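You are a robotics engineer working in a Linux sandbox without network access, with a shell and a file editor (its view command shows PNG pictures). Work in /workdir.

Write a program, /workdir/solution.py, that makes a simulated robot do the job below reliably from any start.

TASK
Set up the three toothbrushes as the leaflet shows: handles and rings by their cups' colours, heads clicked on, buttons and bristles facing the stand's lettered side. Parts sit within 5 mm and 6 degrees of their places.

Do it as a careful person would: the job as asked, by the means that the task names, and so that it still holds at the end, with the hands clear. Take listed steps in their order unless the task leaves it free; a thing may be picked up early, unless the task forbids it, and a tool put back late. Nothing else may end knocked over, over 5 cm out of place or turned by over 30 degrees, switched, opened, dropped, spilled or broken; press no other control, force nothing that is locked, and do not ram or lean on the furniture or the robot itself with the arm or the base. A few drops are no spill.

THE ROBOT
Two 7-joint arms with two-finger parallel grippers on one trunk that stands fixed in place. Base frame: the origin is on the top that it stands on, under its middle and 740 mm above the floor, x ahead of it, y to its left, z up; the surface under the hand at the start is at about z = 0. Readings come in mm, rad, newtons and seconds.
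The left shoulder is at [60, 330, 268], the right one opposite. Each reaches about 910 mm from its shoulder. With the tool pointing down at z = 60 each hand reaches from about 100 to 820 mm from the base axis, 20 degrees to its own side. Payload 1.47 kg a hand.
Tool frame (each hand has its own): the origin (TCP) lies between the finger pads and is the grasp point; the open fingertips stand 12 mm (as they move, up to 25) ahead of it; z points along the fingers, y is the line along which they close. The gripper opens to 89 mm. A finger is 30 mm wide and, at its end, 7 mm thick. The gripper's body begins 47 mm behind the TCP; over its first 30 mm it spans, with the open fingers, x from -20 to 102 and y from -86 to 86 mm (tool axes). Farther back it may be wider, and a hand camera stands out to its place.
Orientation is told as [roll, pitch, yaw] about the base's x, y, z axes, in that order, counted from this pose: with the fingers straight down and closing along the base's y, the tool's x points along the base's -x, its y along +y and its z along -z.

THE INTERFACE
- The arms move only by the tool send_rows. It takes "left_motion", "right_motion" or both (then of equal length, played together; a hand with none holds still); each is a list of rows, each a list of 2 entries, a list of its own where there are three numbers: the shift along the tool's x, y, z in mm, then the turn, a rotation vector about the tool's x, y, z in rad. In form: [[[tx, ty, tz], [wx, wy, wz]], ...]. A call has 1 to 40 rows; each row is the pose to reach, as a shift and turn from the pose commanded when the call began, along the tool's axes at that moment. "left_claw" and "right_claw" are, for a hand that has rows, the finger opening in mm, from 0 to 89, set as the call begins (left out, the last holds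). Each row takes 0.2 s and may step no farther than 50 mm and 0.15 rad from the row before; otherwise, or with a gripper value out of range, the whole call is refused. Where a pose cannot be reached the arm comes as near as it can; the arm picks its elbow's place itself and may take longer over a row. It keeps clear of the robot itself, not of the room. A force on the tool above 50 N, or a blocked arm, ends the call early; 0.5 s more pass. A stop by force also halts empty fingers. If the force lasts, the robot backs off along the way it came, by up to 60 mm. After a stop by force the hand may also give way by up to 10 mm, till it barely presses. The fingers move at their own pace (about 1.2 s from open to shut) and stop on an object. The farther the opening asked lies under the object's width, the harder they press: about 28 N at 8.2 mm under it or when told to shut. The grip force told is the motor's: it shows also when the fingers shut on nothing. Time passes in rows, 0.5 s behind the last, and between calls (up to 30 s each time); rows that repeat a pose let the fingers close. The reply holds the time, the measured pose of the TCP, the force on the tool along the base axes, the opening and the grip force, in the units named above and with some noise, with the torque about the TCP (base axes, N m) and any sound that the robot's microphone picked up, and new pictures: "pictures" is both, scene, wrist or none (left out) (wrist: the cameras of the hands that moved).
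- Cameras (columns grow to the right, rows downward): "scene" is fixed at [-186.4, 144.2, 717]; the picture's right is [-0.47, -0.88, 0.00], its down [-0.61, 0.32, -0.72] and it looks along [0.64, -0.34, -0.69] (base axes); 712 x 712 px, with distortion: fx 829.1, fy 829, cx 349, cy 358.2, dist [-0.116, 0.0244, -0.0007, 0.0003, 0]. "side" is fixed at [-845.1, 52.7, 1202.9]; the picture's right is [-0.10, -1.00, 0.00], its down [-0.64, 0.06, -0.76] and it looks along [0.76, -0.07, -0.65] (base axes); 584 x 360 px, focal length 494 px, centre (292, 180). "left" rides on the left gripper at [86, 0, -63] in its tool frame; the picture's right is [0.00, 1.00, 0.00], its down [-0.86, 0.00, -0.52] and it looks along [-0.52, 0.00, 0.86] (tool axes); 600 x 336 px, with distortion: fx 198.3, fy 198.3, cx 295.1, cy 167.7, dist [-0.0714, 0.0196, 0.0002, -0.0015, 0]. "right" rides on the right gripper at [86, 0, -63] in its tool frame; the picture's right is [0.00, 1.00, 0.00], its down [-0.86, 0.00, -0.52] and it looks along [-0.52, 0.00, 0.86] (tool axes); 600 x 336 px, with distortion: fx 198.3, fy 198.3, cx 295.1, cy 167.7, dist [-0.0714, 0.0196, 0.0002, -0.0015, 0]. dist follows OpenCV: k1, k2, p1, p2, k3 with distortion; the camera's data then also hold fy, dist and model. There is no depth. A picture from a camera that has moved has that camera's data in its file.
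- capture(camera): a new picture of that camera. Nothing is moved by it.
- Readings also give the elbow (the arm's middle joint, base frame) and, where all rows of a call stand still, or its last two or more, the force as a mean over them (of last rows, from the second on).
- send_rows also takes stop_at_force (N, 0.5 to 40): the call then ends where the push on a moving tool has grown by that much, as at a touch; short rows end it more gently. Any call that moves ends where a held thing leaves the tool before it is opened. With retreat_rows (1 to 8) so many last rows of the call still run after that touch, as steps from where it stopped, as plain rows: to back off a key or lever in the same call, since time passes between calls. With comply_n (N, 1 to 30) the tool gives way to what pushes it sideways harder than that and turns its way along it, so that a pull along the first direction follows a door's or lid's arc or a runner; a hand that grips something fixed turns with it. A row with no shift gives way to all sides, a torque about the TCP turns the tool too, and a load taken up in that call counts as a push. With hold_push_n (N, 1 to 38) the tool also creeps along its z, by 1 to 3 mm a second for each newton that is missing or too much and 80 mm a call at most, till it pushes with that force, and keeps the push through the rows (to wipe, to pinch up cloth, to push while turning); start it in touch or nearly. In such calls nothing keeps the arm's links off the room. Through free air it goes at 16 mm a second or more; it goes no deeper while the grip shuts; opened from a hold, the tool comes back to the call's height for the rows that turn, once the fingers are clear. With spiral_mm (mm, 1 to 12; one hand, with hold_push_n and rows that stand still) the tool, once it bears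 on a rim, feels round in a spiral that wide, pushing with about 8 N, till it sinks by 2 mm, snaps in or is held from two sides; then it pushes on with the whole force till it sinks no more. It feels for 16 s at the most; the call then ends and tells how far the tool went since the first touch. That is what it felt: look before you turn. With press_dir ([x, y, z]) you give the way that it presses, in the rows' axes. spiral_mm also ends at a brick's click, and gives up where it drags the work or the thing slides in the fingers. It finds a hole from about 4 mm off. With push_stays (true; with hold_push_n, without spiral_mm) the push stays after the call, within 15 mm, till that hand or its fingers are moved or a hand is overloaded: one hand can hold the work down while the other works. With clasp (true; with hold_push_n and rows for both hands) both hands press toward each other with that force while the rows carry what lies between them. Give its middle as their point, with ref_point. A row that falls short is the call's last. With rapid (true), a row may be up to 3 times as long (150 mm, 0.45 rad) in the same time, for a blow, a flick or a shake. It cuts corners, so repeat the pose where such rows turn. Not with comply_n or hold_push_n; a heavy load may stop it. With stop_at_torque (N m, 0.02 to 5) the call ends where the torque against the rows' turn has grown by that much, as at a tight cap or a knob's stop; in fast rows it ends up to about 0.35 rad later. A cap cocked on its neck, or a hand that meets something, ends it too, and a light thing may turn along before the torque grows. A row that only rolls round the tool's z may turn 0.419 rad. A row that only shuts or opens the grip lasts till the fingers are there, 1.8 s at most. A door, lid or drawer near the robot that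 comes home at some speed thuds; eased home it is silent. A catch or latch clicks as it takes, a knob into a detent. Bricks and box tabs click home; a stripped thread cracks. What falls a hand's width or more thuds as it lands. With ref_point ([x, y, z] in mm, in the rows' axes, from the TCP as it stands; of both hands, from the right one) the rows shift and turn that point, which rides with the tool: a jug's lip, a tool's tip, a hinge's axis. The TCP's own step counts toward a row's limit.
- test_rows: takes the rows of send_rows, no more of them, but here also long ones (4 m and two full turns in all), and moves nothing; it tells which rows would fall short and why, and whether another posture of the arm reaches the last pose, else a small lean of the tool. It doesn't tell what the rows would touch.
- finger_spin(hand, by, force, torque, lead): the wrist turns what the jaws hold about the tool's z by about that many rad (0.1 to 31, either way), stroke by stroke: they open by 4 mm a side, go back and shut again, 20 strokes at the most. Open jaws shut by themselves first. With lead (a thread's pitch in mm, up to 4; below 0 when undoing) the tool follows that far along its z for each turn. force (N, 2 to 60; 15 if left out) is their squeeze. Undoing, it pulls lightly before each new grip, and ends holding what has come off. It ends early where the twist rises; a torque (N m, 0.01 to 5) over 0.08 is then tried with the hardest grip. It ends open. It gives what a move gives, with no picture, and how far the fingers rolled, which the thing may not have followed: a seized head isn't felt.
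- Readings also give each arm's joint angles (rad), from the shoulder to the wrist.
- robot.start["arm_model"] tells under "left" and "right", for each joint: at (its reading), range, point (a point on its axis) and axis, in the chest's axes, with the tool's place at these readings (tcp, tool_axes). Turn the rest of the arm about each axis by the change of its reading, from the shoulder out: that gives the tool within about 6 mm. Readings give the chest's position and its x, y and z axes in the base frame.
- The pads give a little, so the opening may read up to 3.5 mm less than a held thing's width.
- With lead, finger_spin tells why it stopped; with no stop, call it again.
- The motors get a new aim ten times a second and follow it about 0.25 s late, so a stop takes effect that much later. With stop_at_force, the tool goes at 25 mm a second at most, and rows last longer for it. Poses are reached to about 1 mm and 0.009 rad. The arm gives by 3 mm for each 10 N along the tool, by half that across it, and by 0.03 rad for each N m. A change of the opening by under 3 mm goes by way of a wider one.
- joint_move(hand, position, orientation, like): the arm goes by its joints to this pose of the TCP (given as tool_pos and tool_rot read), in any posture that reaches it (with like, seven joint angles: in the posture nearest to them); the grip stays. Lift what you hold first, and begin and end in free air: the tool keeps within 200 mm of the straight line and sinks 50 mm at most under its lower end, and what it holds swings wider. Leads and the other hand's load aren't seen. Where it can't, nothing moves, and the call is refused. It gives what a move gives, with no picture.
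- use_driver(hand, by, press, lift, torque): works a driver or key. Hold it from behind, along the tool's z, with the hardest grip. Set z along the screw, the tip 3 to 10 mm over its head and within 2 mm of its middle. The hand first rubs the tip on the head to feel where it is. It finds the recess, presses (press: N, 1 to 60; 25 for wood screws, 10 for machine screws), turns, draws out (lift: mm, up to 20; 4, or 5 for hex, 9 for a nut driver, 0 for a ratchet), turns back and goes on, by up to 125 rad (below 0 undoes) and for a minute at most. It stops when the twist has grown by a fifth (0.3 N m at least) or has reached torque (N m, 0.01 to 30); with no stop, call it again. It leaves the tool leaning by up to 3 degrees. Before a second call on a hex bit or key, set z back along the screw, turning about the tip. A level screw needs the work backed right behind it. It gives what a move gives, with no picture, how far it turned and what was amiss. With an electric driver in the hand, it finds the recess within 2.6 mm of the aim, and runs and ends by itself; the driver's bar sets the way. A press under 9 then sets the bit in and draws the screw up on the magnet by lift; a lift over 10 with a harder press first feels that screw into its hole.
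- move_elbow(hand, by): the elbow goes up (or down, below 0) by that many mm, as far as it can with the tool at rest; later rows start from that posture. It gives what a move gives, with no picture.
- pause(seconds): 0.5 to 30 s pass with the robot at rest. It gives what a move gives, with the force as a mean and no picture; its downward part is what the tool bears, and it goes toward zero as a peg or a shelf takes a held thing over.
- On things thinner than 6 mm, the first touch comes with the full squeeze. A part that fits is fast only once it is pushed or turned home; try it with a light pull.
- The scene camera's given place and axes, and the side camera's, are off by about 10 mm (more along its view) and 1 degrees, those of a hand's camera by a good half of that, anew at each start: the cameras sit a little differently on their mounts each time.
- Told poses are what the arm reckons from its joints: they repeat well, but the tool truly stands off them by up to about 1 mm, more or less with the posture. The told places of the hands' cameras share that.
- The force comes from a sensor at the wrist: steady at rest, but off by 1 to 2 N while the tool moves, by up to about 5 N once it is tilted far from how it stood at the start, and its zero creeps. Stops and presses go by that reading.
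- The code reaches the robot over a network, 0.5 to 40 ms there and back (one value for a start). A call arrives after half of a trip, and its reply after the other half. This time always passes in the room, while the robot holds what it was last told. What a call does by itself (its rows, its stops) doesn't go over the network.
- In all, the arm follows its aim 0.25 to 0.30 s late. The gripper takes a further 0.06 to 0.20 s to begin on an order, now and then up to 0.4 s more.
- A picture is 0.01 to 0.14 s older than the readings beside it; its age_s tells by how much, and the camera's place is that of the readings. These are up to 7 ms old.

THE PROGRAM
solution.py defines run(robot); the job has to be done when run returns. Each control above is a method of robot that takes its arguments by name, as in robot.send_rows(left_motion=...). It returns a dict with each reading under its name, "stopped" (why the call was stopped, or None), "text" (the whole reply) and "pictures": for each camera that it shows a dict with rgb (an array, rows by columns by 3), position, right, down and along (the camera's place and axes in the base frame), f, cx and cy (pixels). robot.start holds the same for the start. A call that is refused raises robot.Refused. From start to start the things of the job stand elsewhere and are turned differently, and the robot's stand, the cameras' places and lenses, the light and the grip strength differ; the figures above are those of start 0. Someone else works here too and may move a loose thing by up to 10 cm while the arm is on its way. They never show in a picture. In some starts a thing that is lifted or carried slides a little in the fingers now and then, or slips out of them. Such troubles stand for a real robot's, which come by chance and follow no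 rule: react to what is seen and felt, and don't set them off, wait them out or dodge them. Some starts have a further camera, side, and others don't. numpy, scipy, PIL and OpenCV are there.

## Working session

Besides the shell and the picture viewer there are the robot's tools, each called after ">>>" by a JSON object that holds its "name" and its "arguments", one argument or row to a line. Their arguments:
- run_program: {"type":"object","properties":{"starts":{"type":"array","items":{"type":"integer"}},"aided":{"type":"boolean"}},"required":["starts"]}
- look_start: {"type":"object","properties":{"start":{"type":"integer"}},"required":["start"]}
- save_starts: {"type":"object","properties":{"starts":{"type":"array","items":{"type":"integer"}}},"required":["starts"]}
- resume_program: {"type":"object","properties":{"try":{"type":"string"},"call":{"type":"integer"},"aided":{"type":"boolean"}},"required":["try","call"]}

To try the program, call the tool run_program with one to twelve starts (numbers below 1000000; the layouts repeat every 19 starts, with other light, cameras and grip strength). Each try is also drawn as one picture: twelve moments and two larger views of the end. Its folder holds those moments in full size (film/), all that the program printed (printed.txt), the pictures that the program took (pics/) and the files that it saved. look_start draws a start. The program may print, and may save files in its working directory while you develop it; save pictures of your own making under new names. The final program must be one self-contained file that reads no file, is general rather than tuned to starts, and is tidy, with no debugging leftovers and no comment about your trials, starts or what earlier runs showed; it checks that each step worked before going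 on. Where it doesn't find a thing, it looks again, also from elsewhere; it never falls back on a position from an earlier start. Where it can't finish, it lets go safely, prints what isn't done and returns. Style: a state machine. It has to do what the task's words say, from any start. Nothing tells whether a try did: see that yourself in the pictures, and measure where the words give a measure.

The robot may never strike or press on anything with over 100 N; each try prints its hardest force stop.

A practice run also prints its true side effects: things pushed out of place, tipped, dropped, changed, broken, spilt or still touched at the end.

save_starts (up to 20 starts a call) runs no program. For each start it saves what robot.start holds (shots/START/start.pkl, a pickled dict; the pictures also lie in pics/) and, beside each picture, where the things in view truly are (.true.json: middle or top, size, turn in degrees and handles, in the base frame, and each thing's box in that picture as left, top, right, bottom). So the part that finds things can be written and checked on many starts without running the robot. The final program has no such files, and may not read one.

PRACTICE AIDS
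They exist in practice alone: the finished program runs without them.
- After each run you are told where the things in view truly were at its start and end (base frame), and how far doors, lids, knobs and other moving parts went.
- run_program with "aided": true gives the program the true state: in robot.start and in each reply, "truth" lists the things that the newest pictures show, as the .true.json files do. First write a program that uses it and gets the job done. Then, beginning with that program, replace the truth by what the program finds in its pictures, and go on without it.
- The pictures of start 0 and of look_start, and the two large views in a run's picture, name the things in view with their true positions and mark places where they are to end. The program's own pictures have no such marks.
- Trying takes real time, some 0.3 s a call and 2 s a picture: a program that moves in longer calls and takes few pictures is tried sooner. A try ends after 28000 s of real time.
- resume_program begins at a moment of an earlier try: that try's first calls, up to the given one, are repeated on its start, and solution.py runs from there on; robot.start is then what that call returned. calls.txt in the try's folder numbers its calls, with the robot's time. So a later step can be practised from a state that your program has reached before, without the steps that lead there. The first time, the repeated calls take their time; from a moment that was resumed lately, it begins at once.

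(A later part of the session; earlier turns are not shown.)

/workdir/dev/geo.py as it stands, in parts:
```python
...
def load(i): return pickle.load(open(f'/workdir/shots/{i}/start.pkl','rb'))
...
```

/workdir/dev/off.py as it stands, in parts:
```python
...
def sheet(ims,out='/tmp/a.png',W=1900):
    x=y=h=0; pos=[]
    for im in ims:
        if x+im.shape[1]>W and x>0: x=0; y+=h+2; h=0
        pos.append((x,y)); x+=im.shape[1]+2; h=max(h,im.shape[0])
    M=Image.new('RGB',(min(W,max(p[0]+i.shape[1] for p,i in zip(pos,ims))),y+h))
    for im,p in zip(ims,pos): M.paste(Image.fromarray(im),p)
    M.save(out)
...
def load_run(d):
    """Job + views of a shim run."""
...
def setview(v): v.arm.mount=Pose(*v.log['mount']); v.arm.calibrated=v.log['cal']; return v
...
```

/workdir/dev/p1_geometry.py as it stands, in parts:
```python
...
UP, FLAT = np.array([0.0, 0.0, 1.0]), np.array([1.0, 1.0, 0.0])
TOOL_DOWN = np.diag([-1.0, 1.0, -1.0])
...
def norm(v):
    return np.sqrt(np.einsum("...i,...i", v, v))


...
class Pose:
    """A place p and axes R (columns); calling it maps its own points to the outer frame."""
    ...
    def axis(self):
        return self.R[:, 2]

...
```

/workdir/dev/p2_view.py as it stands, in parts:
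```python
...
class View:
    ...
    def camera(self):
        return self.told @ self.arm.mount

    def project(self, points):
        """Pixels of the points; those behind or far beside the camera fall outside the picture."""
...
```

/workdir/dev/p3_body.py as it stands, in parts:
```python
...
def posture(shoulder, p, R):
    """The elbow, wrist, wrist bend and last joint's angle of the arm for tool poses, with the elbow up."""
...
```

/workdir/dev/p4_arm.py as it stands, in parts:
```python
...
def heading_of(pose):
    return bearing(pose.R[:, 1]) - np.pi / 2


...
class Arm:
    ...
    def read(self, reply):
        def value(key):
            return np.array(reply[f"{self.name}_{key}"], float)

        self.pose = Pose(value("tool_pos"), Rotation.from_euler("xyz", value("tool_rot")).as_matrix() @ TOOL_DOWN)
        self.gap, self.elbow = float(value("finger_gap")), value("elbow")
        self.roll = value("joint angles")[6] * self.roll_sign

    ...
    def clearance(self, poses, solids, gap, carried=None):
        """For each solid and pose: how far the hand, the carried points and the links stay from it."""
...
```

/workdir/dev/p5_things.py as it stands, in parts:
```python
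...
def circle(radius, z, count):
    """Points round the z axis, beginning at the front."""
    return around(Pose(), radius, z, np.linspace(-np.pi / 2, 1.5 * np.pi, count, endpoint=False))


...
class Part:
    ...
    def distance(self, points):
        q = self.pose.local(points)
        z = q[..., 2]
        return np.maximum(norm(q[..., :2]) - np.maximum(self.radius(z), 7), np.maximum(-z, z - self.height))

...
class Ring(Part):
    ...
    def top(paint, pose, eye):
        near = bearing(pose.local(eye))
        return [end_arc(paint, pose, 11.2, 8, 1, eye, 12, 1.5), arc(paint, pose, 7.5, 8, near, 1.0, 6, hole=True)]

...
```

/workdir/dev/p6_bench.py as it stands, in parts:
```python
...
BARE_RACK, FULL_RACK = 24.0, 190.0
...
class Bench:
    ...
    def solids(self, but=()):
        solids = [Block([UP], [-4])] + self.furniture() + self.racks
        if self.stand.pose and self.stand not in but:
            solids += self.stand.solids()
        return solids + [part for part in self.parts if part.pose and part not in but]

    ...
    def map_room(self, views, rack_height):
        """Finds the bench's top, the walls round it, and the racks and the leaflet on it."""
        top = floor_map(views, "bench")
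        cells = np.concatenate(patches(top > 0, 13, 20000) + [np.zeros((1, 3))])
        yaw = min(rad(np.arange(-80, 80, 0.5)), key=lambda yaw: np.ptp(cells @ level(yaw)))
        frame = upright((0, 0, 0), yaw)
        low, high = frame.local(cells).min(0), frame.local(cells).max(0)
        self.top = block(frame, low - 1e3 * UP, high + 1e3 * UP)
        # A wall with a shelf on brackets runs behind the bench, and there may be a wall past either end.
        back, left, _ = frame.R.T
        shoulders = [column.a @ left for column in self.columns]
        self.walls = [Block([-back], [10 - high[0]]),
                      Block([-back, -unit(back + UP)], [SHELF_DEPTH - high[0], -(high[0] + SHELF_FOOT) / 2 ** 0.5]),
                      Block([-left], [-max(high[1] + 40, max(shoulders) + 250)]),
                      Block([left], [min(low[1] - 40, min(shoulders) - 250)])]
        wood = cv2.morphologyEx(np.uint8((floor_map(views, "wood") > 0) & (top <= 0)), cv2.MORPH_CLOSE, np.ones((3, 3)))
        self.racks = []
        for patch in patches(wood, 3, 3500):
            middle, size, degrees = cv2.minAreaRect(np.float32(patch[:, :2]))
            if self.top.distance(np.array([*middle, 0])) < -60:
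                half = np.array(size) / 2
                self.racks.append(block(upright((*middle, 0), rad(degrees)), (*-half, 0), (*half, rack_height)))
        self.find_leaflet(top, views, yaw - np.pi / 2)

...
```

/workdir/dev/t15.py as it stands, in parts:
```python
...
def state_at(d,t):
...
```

View /tmp/a.png

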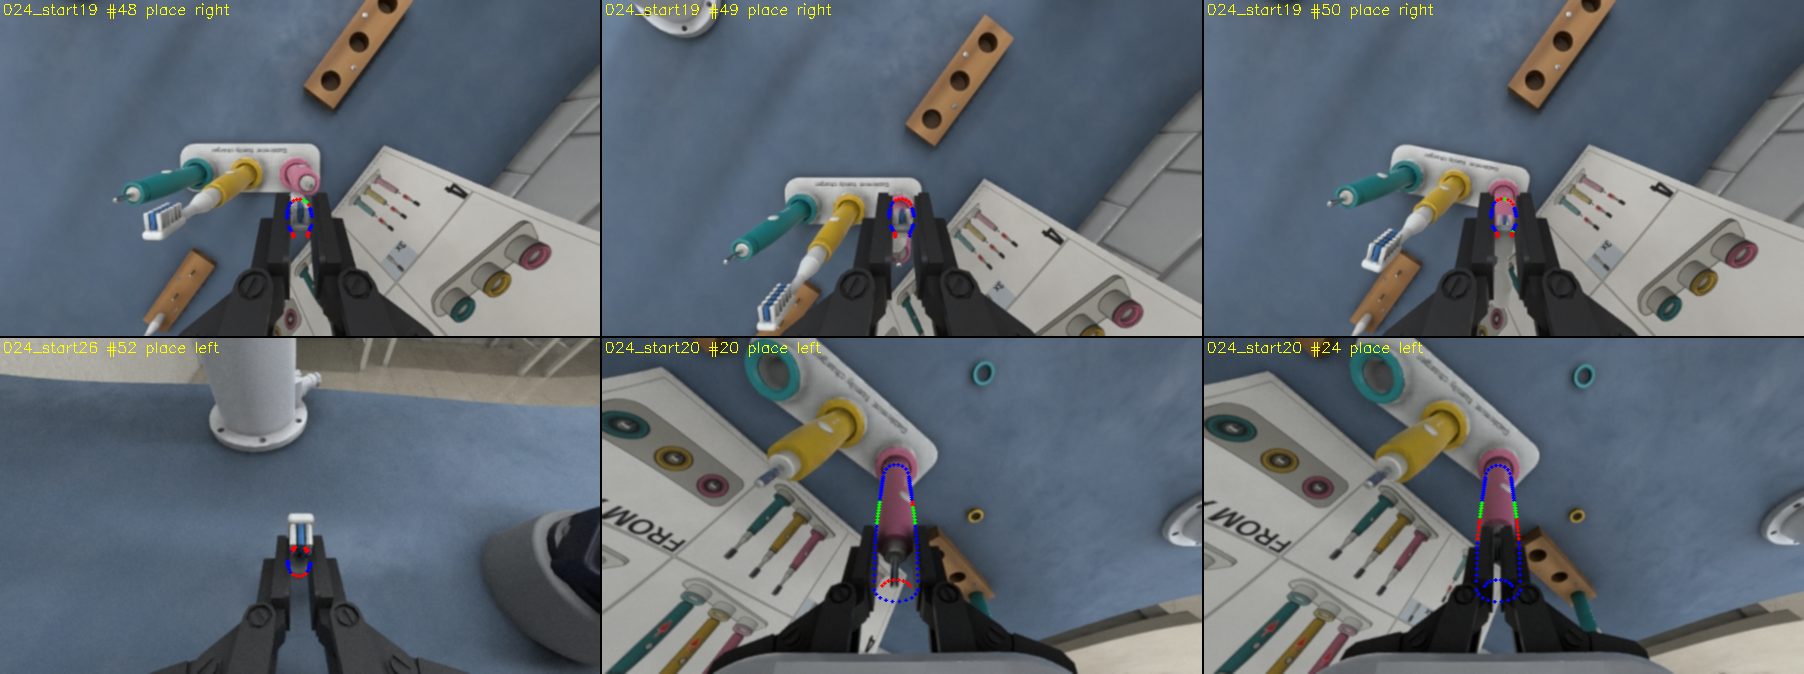

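```bash
cd /workdir && grep -v '^\.\.\.\.' runs/024_start26/printed.txt | cut -c1-190 | grep -n "" | sed -n '/#4[5-9] head/,$p' | grep -v -E 'STANDING(\+)? a=(1.00)' | head -64; grep -v '^\.\.\.\.' runs/024_start24/printed.txt | cut -c1-230 | head -36
```

```text
119:    #45 head for the yel LYING x3 a=1.00 at [ 535.5 -131.5    7.6] err [-0.5 -0.6 -1.9] yaw -178.6 tilt 92.7/95
120:pick (head for the yellow handle): the fingers met something on the way down
121:[497s/787] recover head for the yellow handle
122:[503s/794] locate head for the yellow handle
123:[503s/794] pick head for the yellow handle
124:    hover right [  0. -15.] 50.0 roll 2.11 unreachable 0
125:    #46 head for the yel LYING x3 a=0.98 at [ 535.3 -131.3    8.2] err [-1.7 -0.4 -1.3] yaw -179.1 tilt 92.0/95
126:pick (head for the yellow handle): the fingers didn't close on it
127:[522s/814] recover head for the yellow handle
128:[529s/819] locate head for the yellow handle
129:[529s/819] pick head for the yellow handle
130:    hover right [ 0. 15.] 50.0 roll 1.52 unreachable 0
131:    #47 head for the yel LYING x3 a=0.95 at [ 535.5 -131.8    8.1] err [-0.5  0.1 -1.3] yaw -178.3 tilt 91.7/95
132:[542s/832] place head for the yellow handle
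133:    #48 head for the yel GRIPPED a=1.00 d=[ 0.   1.5 -4. ] err [-0.6  1.1 -2.7] yaw -179.2 tilt 88.6/88
134:    grip [ 1.6 -1.4  3.7] [-1.7  0.9  0. ] err [-0.6  1.1 -2.7] yaw -179.2 tilt 88.6/88
135:    push True [0.2 0.1 0.4] gap 11.6
136:[568s/856] locate head for the yellow handle
137:    #49 head for the yel LYING x1 a=1.00 at [223.5 -99.6   8. ] err [-1.4  1.4 -1.4] yaw 177.6 tilt 90.2/95
138:    #50 head for the yel LYING x2 a=0.97 at [ 224.1 -100.5    7.3] err [-0.9  0.5 -2.2] yaw 179.1 tilt 90.8/95
139:[586s/873] pick head for the yellow handle
140:    hover left [180.  30.] 50.0 roll 0.86 unreachable 0
141:    #51 head for the yel LYING x3 a=0.94 at [ 224.6 -101.     7.2] err [-0.4  0.  -2.2] yaw -179.9 tilt 91.1/95
142:[602s/890] place head for the yellow handle
143:    #52 head for the yel GRIPPED a=0.26 d=[-0.9 -1.   0.1] err [-0.7 -2.4  1.6] yaw -179.0 tilt 0.8/1
144:    grip [0. 0. 0.] [0. 0. 0.] err [-0.2 -1.8  1.5] yaw -179.0 tilt 0.1/1
145:    push True [ 0.7 -0.3  1. ] gap 11.6
146:[621s/917] locate head for the yellow handle
149:[628s/929] pick head for the yellow handle
150:      ! 633.8 left hand out of reach, approached as far as the arm can: row 4 (row 4: the arm would meet the other arm; short by 0.0 m
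151:pick (head for the yellow handle): the left hand fell short of its aim
152:[636s/1116] recover head for the yellow handle
153:[641s/1120] locate head for the yellow handle
154:[641s/1120] pick head for the yellow handle
155:      ! 647.2 left hand out of reach, approached as far as the arm can: row 4 (row 4: the arm would meet the other arm; short by 0.0 m
156:pick (head for the yellow handle): the left hand fell short of its aim
157:[650s/1320] recover head for the yellow handle
158:[654s/1325] locate head for the yellow handle
159:[654s/1325] pick head for the yellow handle
160:      ! 660.6 left hand out of reach, approached as far as the arm can: row 4 (row 4: the arm would meet the other arm; short by 0.0 m
161:pick (head for the yellow handle): the left hand fell short of its aim
162:[663s/1549] recover head for the yellow handle
163:[668s/1554] locate head for the yellow handle
164:[668s/1554] pick head for the yellow handle
165:      ! 673.8 left hand out of reach, approached as far as the arm can: row 4 (row 4: the arm would meet the other arm; short by 0.0 m
166:pick (head for the yellow handle): the left hand fell short of its aim
167:[676s/1763] recover head for the yellow handle
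168:[681s/1767] locate head for the yellow handle
169:[681s/1767] pick head for the yellow handle
170:      ! 686.7 left hand out of reach, approached as far as the arm can: row 4 (row 4: the arm would meet the other arm; short by 0.0 m
171:pick (head for the yellow handle): the left hand fell short of its aim
172:[689s/1980] recover head for the yellow handle
173:[694s/1985] locate head for the yellow handle
174:[694s/1985] pick head for the yellow handle
175:      ! 699.9 left hand out of reach, approached as far as the arm can: row 4 (row 4: the arm would meet the other arm; short by 0.0 m
176:pick (head for the yellow handle): the left hand fell short of its aim
177:[702s/2220] recover head for the yellow handle
178:[707s/2227] locate head for the yellow handle
179:[707s/2227] pick head for the yellow handle
180:      ! 713.0 left hand out of reach, approached as far as the arm can: row 4 (row 4: the arm would meet the other arm; short by 0.0 m
181:pick (head for the yellow handle): the left hand fell short of its aim
182:[716s/2449] recover head for the yellow handle
183:[720s/2455] locate head for the yellow handle
184:[720s/2455] pick head for the yellow handle
[0s/0] survey 
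[30s/53] calibrate 
    mount left [2.3 6.4 4.4] [0.6 0.5 0.3]
    mount right [  1.3  -0.9 -13.9] [0.  0.1 0.2]
    stand [ 285.9 -102.8    0. ] 16.4 ('pink', 'yellow', 'teal')
    parts [178, 98, 5] [120, 155, 5] [83, 193, 5] [212, 36, 0] [206, -259, 0] [127, -168, 0] [453, -177, 12] [496, -219, 12] [538, -266, 12]
[92s/207] locate yellow handle
    #14 yellow handle STANDING a=1.00 d=[-1.   2.5  0. ] err [-0.2  0.7  0.2] yaw 25.1 tilt 0.4/0
    #14 yellow handle STANDING+ a=1.00 d=[-0.8  0.2  0.1] err [-0.5  0.7  0.2] yaw 3.8 tilt 0.7/0
[132s/248] pick yellow handle
    hover left [-20. -12.] 130.0 roll 2.03 unreachable 0
    #15 yellow handle STANDING a=0.90 d=[-0.3  0.6  0.1] err [-0.5  0.9  0.3] yaw 3.8 tilt 1.0/0
    #15 yellow handle STANDING+ a=0.93 d=[-0.3  0.2  0. ] err [-0.6  0.9  0.3] yaw 3.8 tilt 1.2/0
[146s/269] place yellow handle
    #16 yellow handle GRIPPED+ a=0.73 d=[-0.8  0.6 -0.1] err [-0.1 -0.3  0. ] yaw 2.5 tilt 0.4/1
    grip [-0.5  0.8 -0. ] [ 0.5  0.2 -1.6] err [-0.1 -0.3  0. ] yaw 2.5 tilt 0.4/1
    push True [ 0.  -0.4  0.3] gap 23.6
[168s/306] inspect yellow handle
    #17 yellow handle IN_CUP a=0.85 d=[0.1 0.  0. ] err [ 0.3 -0.   0. ] yaw 2.3 tilt 0.3/0
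    #17 yellow handle IN_CUP+ a=0.88 d=[ 0.1 -0.1  0. ] err [ 0.4 -0.2  0. ] yaw 0.7 tilt 0.3/0
    seated True left askew [-1.6, -1.6] True
[171s/311] locate pink handle
    #18 pink handle STANDING a=0.10 d=[ 1.1  0.9 -0. ] err [-4.8  8.3 -0. ] yaw -30.1 tilt 0.4/0
    #19 pink handle STANDING a=0.08 d=[ 5.3 -3.2 -0. ] err [-0.6  4.2 -0.1] yaw -30.1 tilt 0.5/0
    #20 pink handle STANDING a=0.96 d=[-0.1 -3.3  0.1] err [-0.9  0.9 -0. ] yaw -30.1 tilt 0.4/0
    #21 pink handle STANDING a=1.00 d=[ 2.1 -0.1  0. ] err [0.6 0.5 0. ] yaw -30.1 tilt 0.3/0
      ! 201.7 stopped in row 4 (left hand): the arm was blocked (forearm on something outside); the commanded pose is now the measured
locate (pink handle): stopped in row 4 (left hand): the arm was blocked (forearm on something outside); the commanded pose is now the measured one
[204s/359] recover pink handle
[209s/365] locate pink handle
      ! 212.3 stopped in row 7 (left hand): the arm was blocked (forearm on something outside); the commanded pose is now the measured
locate (pink handle): stopped in row 7 (left hand): the arm was blocked (forearm on something outside); the commanded pose is now the measured one
[215s/372] recover pink handle
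[220s/376] locate pink handle
      ! 223.0 stopped in row 8 (left hand): the arm was blocked (forearm on something outside); the commanded pose is now the measured
locate (pink handle): stopped in row 8 (left hand): the arm was blocked (forearm on something outside); the commanded pose is now the measured one
```

```bash
cd /workdir && cat > /tmp/w1.py <<'E'
exec(open('/workdir/dev/t15.py').read())
d='runs/024_start24'
J,V,last=state_at(d,200.0)
E=pickle.load(open(d+'/elb.pkl','rb'))
a=J.arms[0]; print('shoulder',a.shoulder,J.arms[1].shoulder)
for w in J.bench.walls: print(w.normals,w.offsets)
print('top',J.bench.top.normals[:2],J.bench.top.offsets)
for e in E:
    if e[0]=='left' and 185<e[5]<224:
        P=Pose(e[1],Rotation.from_euler('xyz',e[2]).as_matrix()@TOOL_DOWN); el,wr,b,r=posture(a.shoulder,P.p,P.R)
        print(e[5],P.p,'head',np.degrees(heading_of(P)).round(),'lean',np.degrees(np.arccos(-P.R[2,2])).round(),'elbow',np.array(e[3]),'model',el.round(),'wr',wr.round(),[round(float(w.distance(np.array(e[3])))) for w in J.bench.walls],np.array(e[4]))
E
python3 /tmp/w1.py; grep -n "" runs/024_start24/calls.txt | awk -F'[ ]' '1' | sed -n '/ 19[0-9]\.[0-9]/,+14p' | cut -c1-150 | head -40
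```

```text
shoulder [ 60.2 330.  268. ] [  60.2 -330.   268. ]
[[-0.7  -0.71 -0.  ]] [-521.83]
[[-0.7  -0.71 -0.  ]
 [-0.5  -0.5  -0.71]] [-341.83 -736.68]
[[ 0.71 -0.7  -0.  ]] [-489.26]
[[-0.71  0.7   0.  ]] [-990.26]
top [[ 0.7   0.71  0.  ]
 [-0.71  0.7   0.  ]] [ 531.83  449.26 1000.    327.39  950.26 1000.  ]
185.1 [126.5 152.  200.2] head -195.0 lean 15.0 elbow [-101.1  446.   490.1] model [-44. 490. 496.] wr [146. 198. 454.] [275, 215, 105, 1375] [ 0.69 -0.9   0.25  2.78  0.34  1.48  0.49]
187.6 [126.4 151.1 304.5] head -166.0 lean 6.0 elbow [-151.9  434.1  449. ] model [-45. 525. 467.] wr [116. 225. 552.] [319, 276, 77, 1403] [ 0.52 -1.09  0.29  2.54  0.35  1.72  0.94]
190.9 [126.2 149.1 304.8] head -119.0 lean 8.0 elbow [-146.1  440.9  452. ] model [ 14. 527. 487.] wr [ 92. 192. 557.] [310, 267, 76, 1403] [ 0.59 -1.06  0.42  2.5   0.24  1.7   1.89]
194.3 [126.7 148.5 200.1] head -95.0 lean 15.0 elbow [-81.  453.9 499. ] model [ 19. 491. 515.] wr [105. 155. 458.] [255, 195, 113, 1366] [ 0.83 -0.84  0.41  2.72  0.17  1.45  2.52]
196.2 [126.4 148.9 200. ] head -95.0 lean 15.0 elbow [  2.1 487.9 514. ] model [ 19. 492. 514.] wr [104. 157. 457.] [172, 126, 149, 1331] [ 1.24 -0.78  0.07  2.73 -0.04  1.43  2.78]
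198.8 [126.6 148.9 200.2] head -140.0 lean 7.0 elbow [ 41.  550.9 465.9] model [ 11. 546. 467.] wr [ 89. 204. 450.] [100, 109, 132, 1347] [ 1.46 -1.02 -0.1   2.85 -0.18  1.37  2.15]
201.7 [129.1 147.7 202.1] head -154.0 lean 4.0 elbow [ 42.  560.9 455.1] model [ -4. 550. 458.] wr [ 94. 213. 450.] [92, 111, 126, 1353] [ 1.46 -1.07 -0.14  2.87 -0.19  1.36  1.89]
202.7 [126.9 148.4 199.9] head -146.0 lean 6.0 elbow [ 30.9 556.  459. ] model [  6. 551. 460.] wr [ 90. 210. 448.] [104, 116, 122, 1358] [ 1.42 -1.05 -0.08  2.87 -0.16  1.35  2.01]
203.5 [127.  148.7 199.6] head -140.0 lean 7.0 elbow [ 22. 548. 467.] model [  9. 545. 467.] wr [ 90. 204. 449.] [116, 119, 121, 1359] [ 1.39 -1.02 -0.04  2.86 -0.14  1.36  2.1 ]
204.4 [126.7 148.8 199.9] head -133.0 lean 8.0 elbow [ 19. 541. 474.] model [ 13. 540. 474.] wr [ 90. 198. 451.] [123, 119, 124, 1356] [ 1.37 -0.98 -0.02  2.84 -0.13  1.37  2.21]
209.3 [126.5 148.9 264.9] head -133.0 lean 8.0 elbow [ 19.1 540.1 475. ] model [ 15. 539. 475.] wr [ 88. 198. 516.] [123, 119, 124, 1355] [ 1.38 -0.98 -0.01  2.66 -0.12  1.55  2.19]
212.3 [126.7 148.4 265.5] head -163.0 lean 4.0 elbow [ 45.9 560.  457.2] model [  1. 551. 459.] wr [ 91. 215. 513.] [90, 108, 129, 1350] [ 1.49 -1.06 -0.11  2.69 -0.17  1.53  1.73]
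213.3 [126.5 148.3 264.4] head -153.0 lean 5.0 elbow [ 29.  555.  461.2] model [  6. 550. 461.] wr [ 89. 212. 512.] [106, 116, 121, 1359] [ 1.42 -1.04 -0.06  2.69 -0.14  1.52  1.86]
214.1 [127.  148.5 265.6] head -147.0 lean 6.0 elbow [ 21.9 548.9 466.1] model [ 10. 546. 466.] wr [ 89. 207. 514.] [115, 119, 120, 1359] [ 1.39 -1.02 -0.04  2.68 -0.13  1.53  1.96]
214.9 [126.7 148.7 264.5] head -140.0 lean 7.0 elbow [ 11.  544.1 470. ] model [ 14. 544. 470.] wr [ 88. 204. 514.] [126, 124, 116, 1364] [ 1.35 -1.    0.01  2.67 -0.1   1.53  2.05]
219.6 [126.8 149.2 300.1] head -140.0 lean 7.0 elbow [ 14.1 539.1 475.1] model [ 15. 540. 475.] wr [ 87. 204. 550.] [127, 122, 121, 1358] [ 1.35 -0.98  0.    2.56 -0.11  1.62  2.04]
223.0 [128.4 148.6 301.1] head -174.0 lean 3.0 elbow [ 47.1 557.  460. ] model [ -5. 546. 462.] wr [ 94. 220. 547.] [92, 107, 132, 1347] [ 1.49 -1.04 -0.12  2.58 -0.15  1.6   1.52]
129:129 190.9 s send_rows
130:130 192.1 s move_elbow
131:131 194.3 s send_rows
132:132 195.5 s move_elbow
133:133 196.2 s send_rows
134:134 196.6 s test_rows
135:135 198.8 s send_rows
136:136 201.7 s send_rows
137:137 202.7 s send_rows
138:138 203.5 s send_rows
139:139 204.4 s send_rows
140:140 207.9 s pause
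141:141 207.9 s test_rows
142:142 209.3 s send_rows
143:143 209.6 s test_rows
```

View /workdir/runs/024_start24/film.png

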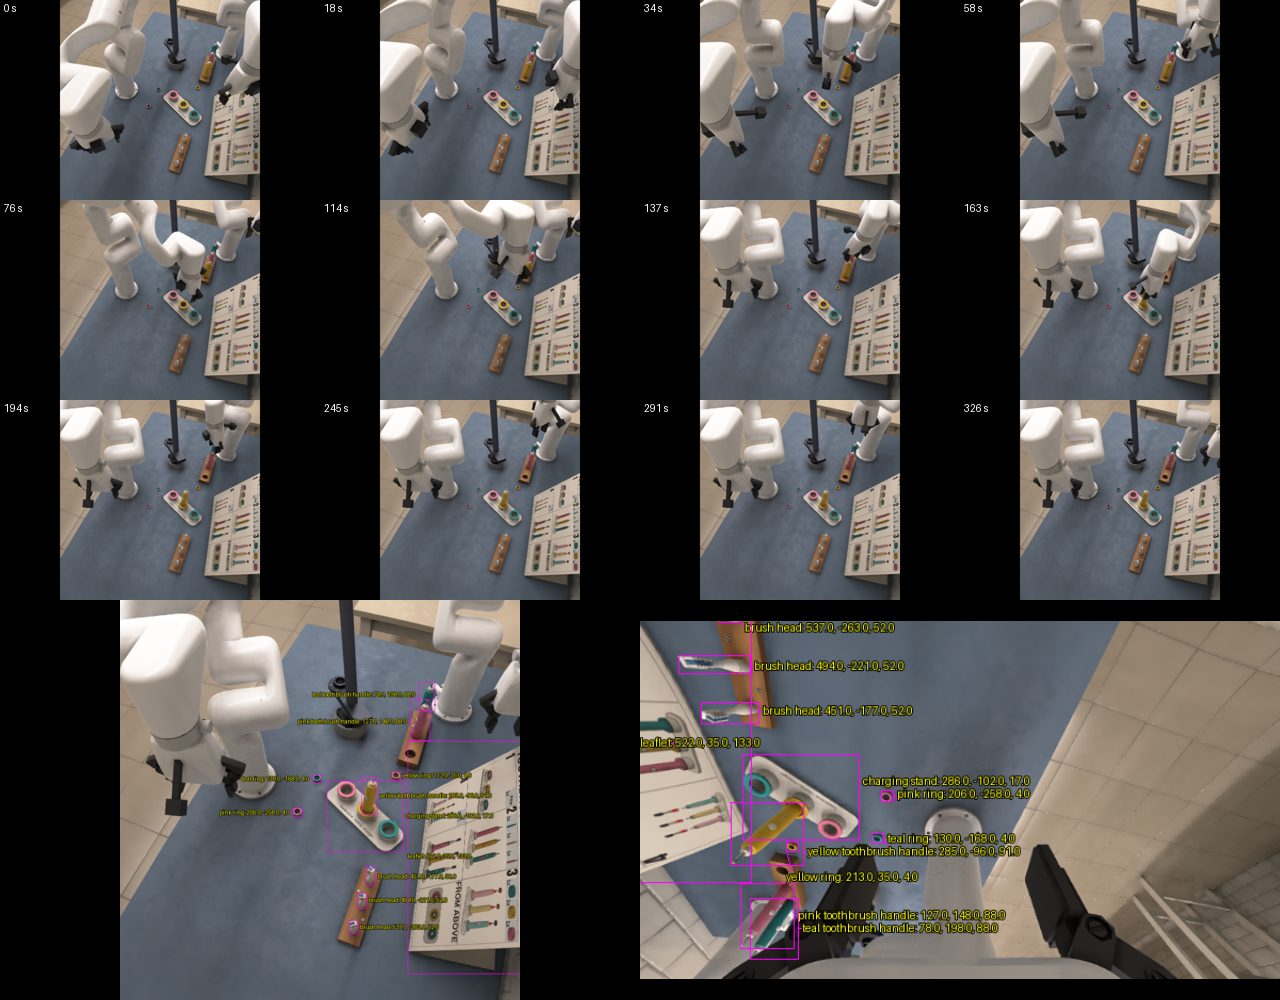

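```bash
cd /workdir && cat > /tmp/w2.py <<'E'
exec(open('/workdir/dev/t15.py').read())
for d in sorted(glob.glob('runs/02[34]*'))[int(sys.argv[1])::2]:
    J,V=load_run(d); E=pickle.load(open(d+'/elb.pkl','rb'))
    for v in V:
        if v.log['cal']: setview(v)
    for a in J.arms: a.calibrated=True
    J.bench.map_room([v for v in V if v.log['state'] in('survey','calibrate')][:14],BARE_RACK)
    out=[]
    for a in J.arms:
        e=[e for e in E if e[0]==a.name]; p=np.array([x[1] for x in e]); R=Rotation.from_euler('xyz',[x[2] for x in e]).as_matrix()@TOOL_DOWN
        el,wr,_,_=posture(a.shoulder,p,R); real=np.array([x[3] for x in e]); W=J.bench.walls
        out.append(f"{a.name[0]} real {[int(w.distance(real).min()) for w in W]} model {[int(w.distance(el).min()) for w in W]} wr {[int(w.distance(wr).min()) for w in W[:2]]} stray {np.percentile(norm(el-real),[50,90,100]).round()} span {norm((wr-a.shoulder)[:,:2]).min():.0f}")
    print(d[5:],*out)
E
(python3 /tmp/w2.py 0 > /tmp/o0 & python3 /tmp/w2.py 1 > /tmp/o1; wait); cat /tmp/o0 /tmp/o1 | sort
cat > /tmp/w3.py <<'E'
exec(open('/workdir/dev/t15.py').read())
d='runs/024_start26'
J,V,last=state_at(d,634.0); E=pickle.load(open(d+'/elb.pkl','rb'))
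print(J.part.pose.p,np.degrees(J.part.pose.yaw),J.bench.stand.pose.p)
for e in E:
    if 600<e[5]<650:
        a=J.arms[e[0]=='right']; P=Pose(e[1],Rotation.from_euler('xyz',e[2]).as_matrix()@TOOL_DOWN); el,wr,b,r=posture(a.shoulder,P.p,P.R)
        print(e[0],e[5],P.p,'head',np.degrees(heading_of(P)).round(),'lean',np.degrees(np.arccos(-P.R[2,2])).round(),'elbow',np.array(e[3]),'model',el.round(),'wr',wr.round())
l,r=J.arms; print('right',r.pose.p,np.degrees(heading_of(r.pose)),posture(r.shoulder,r.pose.p,r.pose.R)[:2]); print(l.clearance([l.pose],r.solids(r.pose),29).T)
E
python3 /tmp/w3.py; grep -m2 'out of reach' runs/024_start26/printed.txt; sed -n '/ 628\.[0-9] s/,+200p' runs/024_start26/calls.txt | awk '{print $4}' | uniq -c | head -20
```

```text
023_start10 l real [133, 117, 26, 1027] model [102, 102, 98, 1027] wr [216, 102] stray [  7.  61. 147.] span 133 r real [567, 410, 508, 666] model [564, 407, 513, 660] wr [302, 208] stray [ 17.  66. 176.] span 117
023_start11 l real [208, 174, 60, 1100] model [162, 144, 92, 1119] wr [178, 119] stray [ 39.  67. 141.] span 134 r real [619, 465, 535, 688] model [606, 455, 514, 702] wr [326, 225] stray [ 13.  52. 177.] span 133
023_start12 l real [202, 139, 77, 1143] model [225, 139, 94, 1152] wr [171, 101] stray [ 34.  64. 129.] span 193 r real [591, 445, 503, 708] model [587, 430, 507, 727] wr [347, 209] stray [ 20.  53. 135.] span 130
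023_start13 l real [149, 133, 59, 1099] model [99, 100, 101, 1101] wr [166, 98] stray [ 37.  66. 110.] span 134 r real [595, 415, 513, 665] model [591, 415, 506, 691] wr [348, 265] stray [ 24.  73. 277.] span 133
023_start14 l real [573, 422, 433, 750] model [568, 430, 421, 755] wr [341, 239] stray [ 12.  49. 173.] span 133 r real [541, 400, 986, 110] model [602, 433, 970, 92] wr [389, 269] stray [ 41. 104. 113.] span 133
023_start15 l real [540, 414, 532, 710] model [585, 422, 543, 735] wr [342, 234] stray [ 23.  63. 129.] span 110 r real [544, 403, 1081, 124] model [611, 437, 1092, 114] wr [426, 253] stray [ 39.  70. 101.] span 133
023_start16 l real [553, 418, 465, 736] model [543, 414, 494, 755] wr [291, 212] stray [ 23.  62. 146.] span 148 r real [551, 411, 1086, 89] model [597, 437, 1077, 113] wr [383, 258] stray [33. 59. 96.] span 133
023_start17 l real [182, 126, 62, 1085] model [122, 103, 104, 1094] wr [163, 94] stray [ 28.  67. 208.] span 154 r real [565, 409, 527, 634] model [557, 402, 535, 659] wr [294, 246] stray [ 22.  64. 261.] span 146
023_start5 l real [145, 134, 74, 1078] model [95, 96, 142, 1083] wr [162, 96] stray [  5.  64. 138.] span 134 r real [654, 474, 653, 698] model [654, 474, 714, 692] wr [391, 273] stray [ 15.  72. 109.] span 206
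023_start6 l real [142, 122, 44, 1014] model [100, 99, 96, 1040] wr [165, 97] stray [  8.  65. 170.] span 135 r real [613, 433, 494, 649] model [608, 428, 498, 654] wr [301, 221] stray [ 18.  53. 125.] span 118
023_start8 l real [520, 361, 348, 713] model [522, 361, 383, 727] wr [225, 168] stray [ 34.  84. 271.] span 101 r real [503, 376, 1002, 124] model [546, 403, 993, 113] wr [316, 173] stray [ 26.  84. 194.] span 100
023_start9 l real [222, 155, 82, 1083] model [210, 141, 95, 1102] wr [170, 101] stray [ 39.  56. 114.] span 192 r real [593, 433, 508, 700] model [582, 425, 496, 710] wr [359, 273] stray [ 34.  74. 251.] span 114
024_start18 l real [566, 401, 193, 1028] model [614, 434, 199, 1007] wr [366, 208] stray [ 19.  74. 202.] span 110 r real [563, 407, 751, 345] model [595, 426, 757, 400] wr [324, 246] stray [ 20.  58. 191.] span 128
024_start19 l real [231, 171, 57, 1121] model [274, 169, 86, 1133] wr [184, 110] stray [ 24.  75. 175.] span 133 r real [533, 428, 493, 655] model [562, 435, 506, 712] wr [287, 220] stray [  9.  34. 309.] span 101
024_start20 l real [534, 403, 211, 936] model [579, 428, 149, 930] wr [333, 207] stray [17. 54. 96.] span 134 r real [555, 400, 813, 336] model [578, 398, 810, 420] wr [296, 225] stray [ 20.  61. 132.] span 133
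024_start21 l real [250, 175, 93, 1112] model [286, 174, 93, 1137] wr [197, 120] stray [ 23.  59. 100.] span 133 r real [613, 460, 470, 694] model [604, 453, 496, 704] wr [338, 284] stray [ 37.  63. 291.] span 107
024_start22 l real [540, 392, 243, 1024] model [610, 430, 250, 1045] wr [371, 211] stray [22. 70. 95.] span 194 r real [611, 437, 822, 426] model [595, 426, 836, 467] wr [375, 243] stray [ 4.  8. 93.] span 194
024_start23 l real [523, 404, 413, 752] model [551, 419, 474, 780] wr [295, 191] stray [ 21.  64. 181.] span 125 r real [565, 416, 1118, 137] model [628, 452, 1115, 113] wr [442, 262] stray [24. 68. 98.] span 132
024_start24 l real [69, 72, 76, 1063] model [110, 102, 89, 1062] wr [179, 105] stray [ 35.  85. 185.] span 113 r real [677, 497, 621, 732] model [728, 548, 560, 714] wr [466, 326] stray [ 54.  94. 241.] span 122
024_start25 l real [125, 83, 47, 1011] model [136, 111, 94, 1043] wr [173, 102] stray [ 14.  69. 115.] span 149 r real [542, 393, 547, 603] model [531, 393, 570, 660] wr [197, 138] stray [ 26.  69. 190.] span 181
024_start26 l real [227, 151, 30, 1104] model [247, 169, 92, 1111] wr [203, 100] stray [ 23.  63. 126.] span 133 r real [584, 428, 545, 757] model [587, 430, 507, 776] wr [323, 263] stray [ 15.  49. 237.] span 133
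024_start4 l real [543, 399, 520, 738] model [561, 399, 426, 703] wr [263, 199] stray [ 29.  73. 323.] span 122 r real [564, 413, 1051, 97] model [520, 412, 1068, 114] wr [291, 256] stray [ 61. 106. 136.] span 134
024_start5 l real [110, 83, 87, 942] model [110, 93, 100, 942] wr [191, 116] stray [ 11.  63. 225.] span 117 r real [439, 400, 492, 569] model [593, 430, 534, 581] wr [314, 237] stray [ 79. 264. 395.] span 109
024_start8 l real [506, 382, 443, 712] model [511, 387, 405, 736] wr [286, 237] stray [ 33.  75. 342.] span 119 r real [503, 375, 983, 125] model [544, 398, 968, 114] wr [316, 173] stray [ 11.  42. 105.] span 134
[ 150. -150.    0.] -40.00000000000002 [ 401.99 -120.44   -0.  ]
left 600.2 [ 214.3 -104.4   31. ] head 19.0 lean 30.0 elbow [124.  175.1 514. ] model [ 85. 170. 517.] wr [122. -78. 271.]
left 601.8 [ 215.1 -103.8   75.1] head 19.0 lean 30.0 elbow [112. 200. 531.] model [ 79. 196. 533.] wr [118. -75. 313.]
left 604.0 [ 196.1 -114.9  135.4] head 30.0 lean 4.0 elbow [ 98. 258. 554.] model [ 86. 254. 555.] wr [183. -35. 381.]
left 606.2 [ 171.5 -127.9  135.1] head 46.0 lean 50.0 elbow [112.9 266.8 554. ] model [101. 260. 554.] wr [239.  26. 332.]
left 607.1 [ 165.9 -132.1  135.3] head 50.0 lean 61.0 elbow [128.  262.9 550. ] model [111. 253. 551.] wr [250.  42. 307.]
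left 610.5 [ 165.4 -131.4   65.9] head 50.0 lean 61.0 elbow [175.  228.1 523.1] model [141. 207. 526.] wr [257.  32. 244.]
left 611.3 [ 165.2 -131.3   65.9] head 50.0 lean 61.0 elbow [175.  228.1 523.1] model [141. 207. 526.] wr [256.  32. 244.]
left 613.0 [ 165.2 -131.3   65.9] head 50.0 lean 61.0 elbow [175.  228.1 523.1] model [141. 207. 526.] wr [256.  32. 244.]
left 613.8 [ 165.2 -131.3   65.9] head 50.0 lean 61.0 elbow [175.  228.1 523.1] model [141. 207. 526.] wr [256.  32. 244.]
left 616.9 [ 166.1 -131.9   50.9] head 50.0 lean 61.0 elbow [185. 221. 515.] model [149. 196. 519.] wr [259.  29. 230.]
left 617.9 [ 165.9 -131.8   50.9] head 50.0 lean 61.0 elbow [185. 221. 515.] model [149. 196. 519.] wr [259.  29. 230.]
left 619.6 [ 165.9 -131.8   50.9] head 50.0 lean 61.0 elbow [185. 221. 515.] model [149. 196. 519.] wr [259.  29. 230.]
left 621.4 [ 165.2 -131.7  115.8] head 50.0 lean 61.0 elbow [139.9 252.9 544. ] model [119. 240. 545.] wr [252.  39. 289.]
right 623.0 [ 313.6 -541.7  301.1] head -105.0 lean 0.0 elbow [ -36.9 -298.   546.9] model [ -15. -268.  549.] wr [ 255. -492.  548.]
left 625.5 [ 155.6 -143.7  122.1] head 38.0 lean 22.0 elbow [103.  249.9 552. ] model [ 88. 245. 552.] wr [177. -31. 354.]
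left 627.0 [ 149.5 -149.9  121.9] head 30.0 lean 0.0 elbow [101.  228.1 545. ] model [ 80. 224. 546.] wr [136. -74. 368.]
left 627.8 [ 149.5 -149.9  121.9] head 30.0 lean 0.0 elbow [101.  228.1 545. ] model [ 80. 224. 546.] wr [136. -74. 368.]
left 633.8 [ 149.9 -150.4  121.9] head 45.0 lean 0.0 elbow [100.2 227.  544.1] model [ 80. 223. 545.] wr [136. -76. 369.]
left 634.7 [ 149.8 -150.1  122. ] head 36.0 lean 0.0 elbow [101.  227.  544.1] model [ 80. 224. 545.] wr [136. -75. 369.]
left 635.5 [ 149.8 -150.1  122. ] head 30.0 lean 0.0 elbow [101.9 226.9 543.9] model [ 80. 224. 545.] wr [136. -75. 369.]
left 636.3 [ 149.9 -150.2  122. ] head 30.0 lean 0.0 elbow [101.9 226.9 543.9] model [ 80. 223. 545.] wr [136. -75. 369.]
left 640.9 [ 149.9 -150.2  122. ] head 30.0 lean 0.0 elbow [101.9 226.9 543.9] model [ 80. 223. 545.] wr [136. -75. 369.]
left 647.2 [ 149.9 -150.1  121.9] head 45.0 lean 0.0 elbow [101.  227.2 544. ] model [ 80. 223. 545.] wr [136. -75. 369.]
left 648.2 [ 149.6 -151.   121.9] head 37.0 lean 0.0 elbow [101.9 225.9 544. ] model [ 80. 223. 545.] wr [135. -76. 369.]
left 649.0 [ 150.  -150.   122.6] head 30.0 lean 0.0 elbow [103.  228.1 543.8] model [ 80. 224. 545.] wr [136. -75. 369.]
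left 649.7 [ 150.3 -150.3  121.8] head 30.0 lean 0.0 elbow [102.8 227.  544. ] model [ 80. 223. 545.] wr [136. -75. 369.]
right [ 313.6 -541.7  301.1] -105.48153008358456 (array([ -14.58, -267.74,  549.4 ]), array([ 255.35, -492.4 ,  548.01]))
[[351.72  30.75  31.27 138.44 287.34 270.07]]
      ! 633.8 left hand out of reach, approached as far as the arm can: row 4 (row 4: the arm would meet the other arm; short by 0.0 m
      ! 647.2 left hand out of reach, approached as far as the arm can: row 4 (row 4: the arm would meet the other arm; short by 0.0 m
    124 test_rows
      4 send_rows
      1 pause
      1 send_rows
     71 test_rows
```

```bash
cd /workdir && cat > /tmp/w4.py <<'E'
exec(open('/workdir/dev/t15.py').read())
X=[]
for d in sorted(glob.glob('runs/02[1-4]*'))[int(sys.argv[1])::2]:
    if int(d.split('start')[-1])%19 in (1,3,4,8,14,15,16,18) or not os.path.exists(d+'/elb.pkl'): continue
    J,V=load_run(d); E=pickle.load(open(d+'/elb.pkl','rb'))
    for v in V:
        if v.log['cal']: setview(v)
    for a in J.arms: a.calibrated=True
    J.bench.map_room([v for v in V if v.log['state'] in('survey','calibrate')][:14],BARE_RACK)
    a=J.arms[0]
    e=[e for e in E if e[0]==a.name]; p=np.array([x[1] for x in e]); R=Rotation.from_euler('xyz',[x[2] for x in e]).as_matrix()@TOOL_DOWN
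    el,wr,_,_=posture(a.shoulder,p,R); real=np.array([x[3] for x in e]); W=J.bench.walls
    X.append(np.column_stack([W[0].distance(el),W[0].distance(real),norm((wr-a.shoulder)[:,:2]),norm(wr-a.shoulder),np.full(len(el),int(d.split('start')[-1])),np.full(len(el),W[0].distance(a.shoulder))]))
np.save(f'/tmp/w4_{sys.argv[1]}.npy',np.concatenate(X))
E
(python3 /tmp/w4.py 0 & python3 /tmp/w4.py 1; wait); python3 - <<'E'
import numpy as np
X=np.concatenate([np.load('/tmp/w4_0.npy'),np.load('/tmp/w4_1.npy')])
print('shoulder-wall',{int(s):int(X[X[:,4]==s,5][0]) for s in np.unique(X[:,4])})
for lo in range(90,260,15):
    m=(X[:,0]>=lo)&(X[:,0]<lo+15); m2=m&(X[:,4]!=24)
    print(lo,m.sum(),'real pct',np.percentile(X[m,1],[0,5,50]).round() if m.any() else '','without 24',np.percentile(X[m2,1],[0,5,50]).round() if m2.any() else '','span',np.percentile(X[m,2],[0,50,100]).round() if m.any() else '',np.unique(X[m,4]).astype(int))
E
```

```text
shoulder-wall {5: 244, 6: 248, 7: 305, 9: 254, 10: 252, 11: 309, 12: 253, 13: 248, 17: 244, 19: 295, 21: 295, 24: 244, 25: 257, 26: 295}
90 39 real pct [133. 141. 152.] without 24 [133. 141. 152.] span [132. 134. 136.] [ 5  6 10 13]
105 12 real pct [ 70.  70. 137.] without 24 [137. 137. 158.] span [146. 154. 161.] [ 5 24]
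120 41 real pct [ 80.  84. 123.] without 24 [123. 123. 142.] span [115. 130. 161.] [ 5  6 10 17 24]
135 23 real pct [ 79.  86. 104.] without 24 [175. 176. 185.] span [113. 116. 187.] [ 5  6 10 24 25]
150 48 real pct [ 77.  83. 178.] without 24 [129. 176. 208.] span [120. 183. 210.] [ 5  6  7 10 11 17 24 25]
165 36 real pct [102. 160. 203.] without 24 [102. 154. 202.] span [119. 196. 220.] [ 5  6 10 13 17 24 25]
180 18 real pct [111. 118. 215.] without 24 [119. 137. 230.] span [184. 206. 252.] [ 5  6 17 24 25]
195 31 real pct [145. 149. 251.] without 24 [145. 149. 250.] span [158. 200. 245.] [ 5  6 10 13 17 24 25]
210 59 real pct [111. 164. 248.] without 24 [184. 223. 253.] span [177. 226. 292.] [ 5  6  9 10 13 17 24 25]
225 88 real pct [110. 161. 245.] without 24 [110. 162. 246.] span [185. 259. 463.] [ 5  6  9 10 11 12 13 17 24 25]
240 199 real pct [125. 218. 258.] without 24 [125. 218. 258.] span [144. 341. 454.] [ 5  6  9 10 12 13 17 24 25 26]
255 345 real pct [118. 247. 262.] without 24 [118. 246. 262.] span [182. 385. 548.] [ 5  6  7  9 10 11 12 13 17 24 25 26]
```

```bash
cd /workdir && cat > /tmp/w5.py <<'E'
exec(open('/workdir/dev/t15.py').read())
ims=[]
for d,arm,wi in (('runs/023_start16','right',3),('runs/024_start4','right',3),('runs/024_start26','left',2)):
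    J,V=load_run(d)
    for v in V:
        if v.log['cal']: setview(v)
    for a in J.arms: a.calibrated=True
    J.bench.map_room([v for v in V if v.log['state'] in('survey','calibrate')][:14],BARE_RACK)
    w=J.bench.walls[wi]; n=-w.normals[0]; back=J.bench.top.normals[0]; t=J.bench.top
    print(d,'wall at',-w.offsets[0],'bench end',t.offsets[[1,4]][wi-2],'shoulders',[a.shoulder@n for a in J.arms])
    c=sorted(V[:14],key=lambda v:-(v.camera.axis@n)-v.camera.p@n/1500)[:2]
    for v in c:
        im=np.clip(v.rgb,0,255).astype(np.uint8).copy()
        for z,col in((0,(255,0,0)),(-740,(0,255,0))):
            pts=-w.offsets[0]*n+np.linspace(-600,t.offsets[0],60)[:,None]*back+z*UP
            for p in v.project(pts): cv2.circle(im,tuple(p.astype(int).tolist()),2,col,-1)
        cv2.putText(im,f"{d[5:]} #{v.k}",(2,14),0,.5,(255,255,0),1); ims.append(im)
sheet(ims,W=1820)
E
python3 /tmp/w5.py
```

```text
runs/023_start16 wall at 580.1 bench end 504.0 shoulders [np.float64(-329.9), np.float64(330.1)]
runs/024_start4 wall at 579.2638500966613 bench end 494.26353356365 shoulders [np.float64(-330.7110191256918), np.float64(329.26385009666126)]
runs/024_start26 wall at 438.5037961512145 bench end 305.68063943344896 shoulders [np.float64(188.5037961512145), np.float64(-274.0963182866871)]
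```

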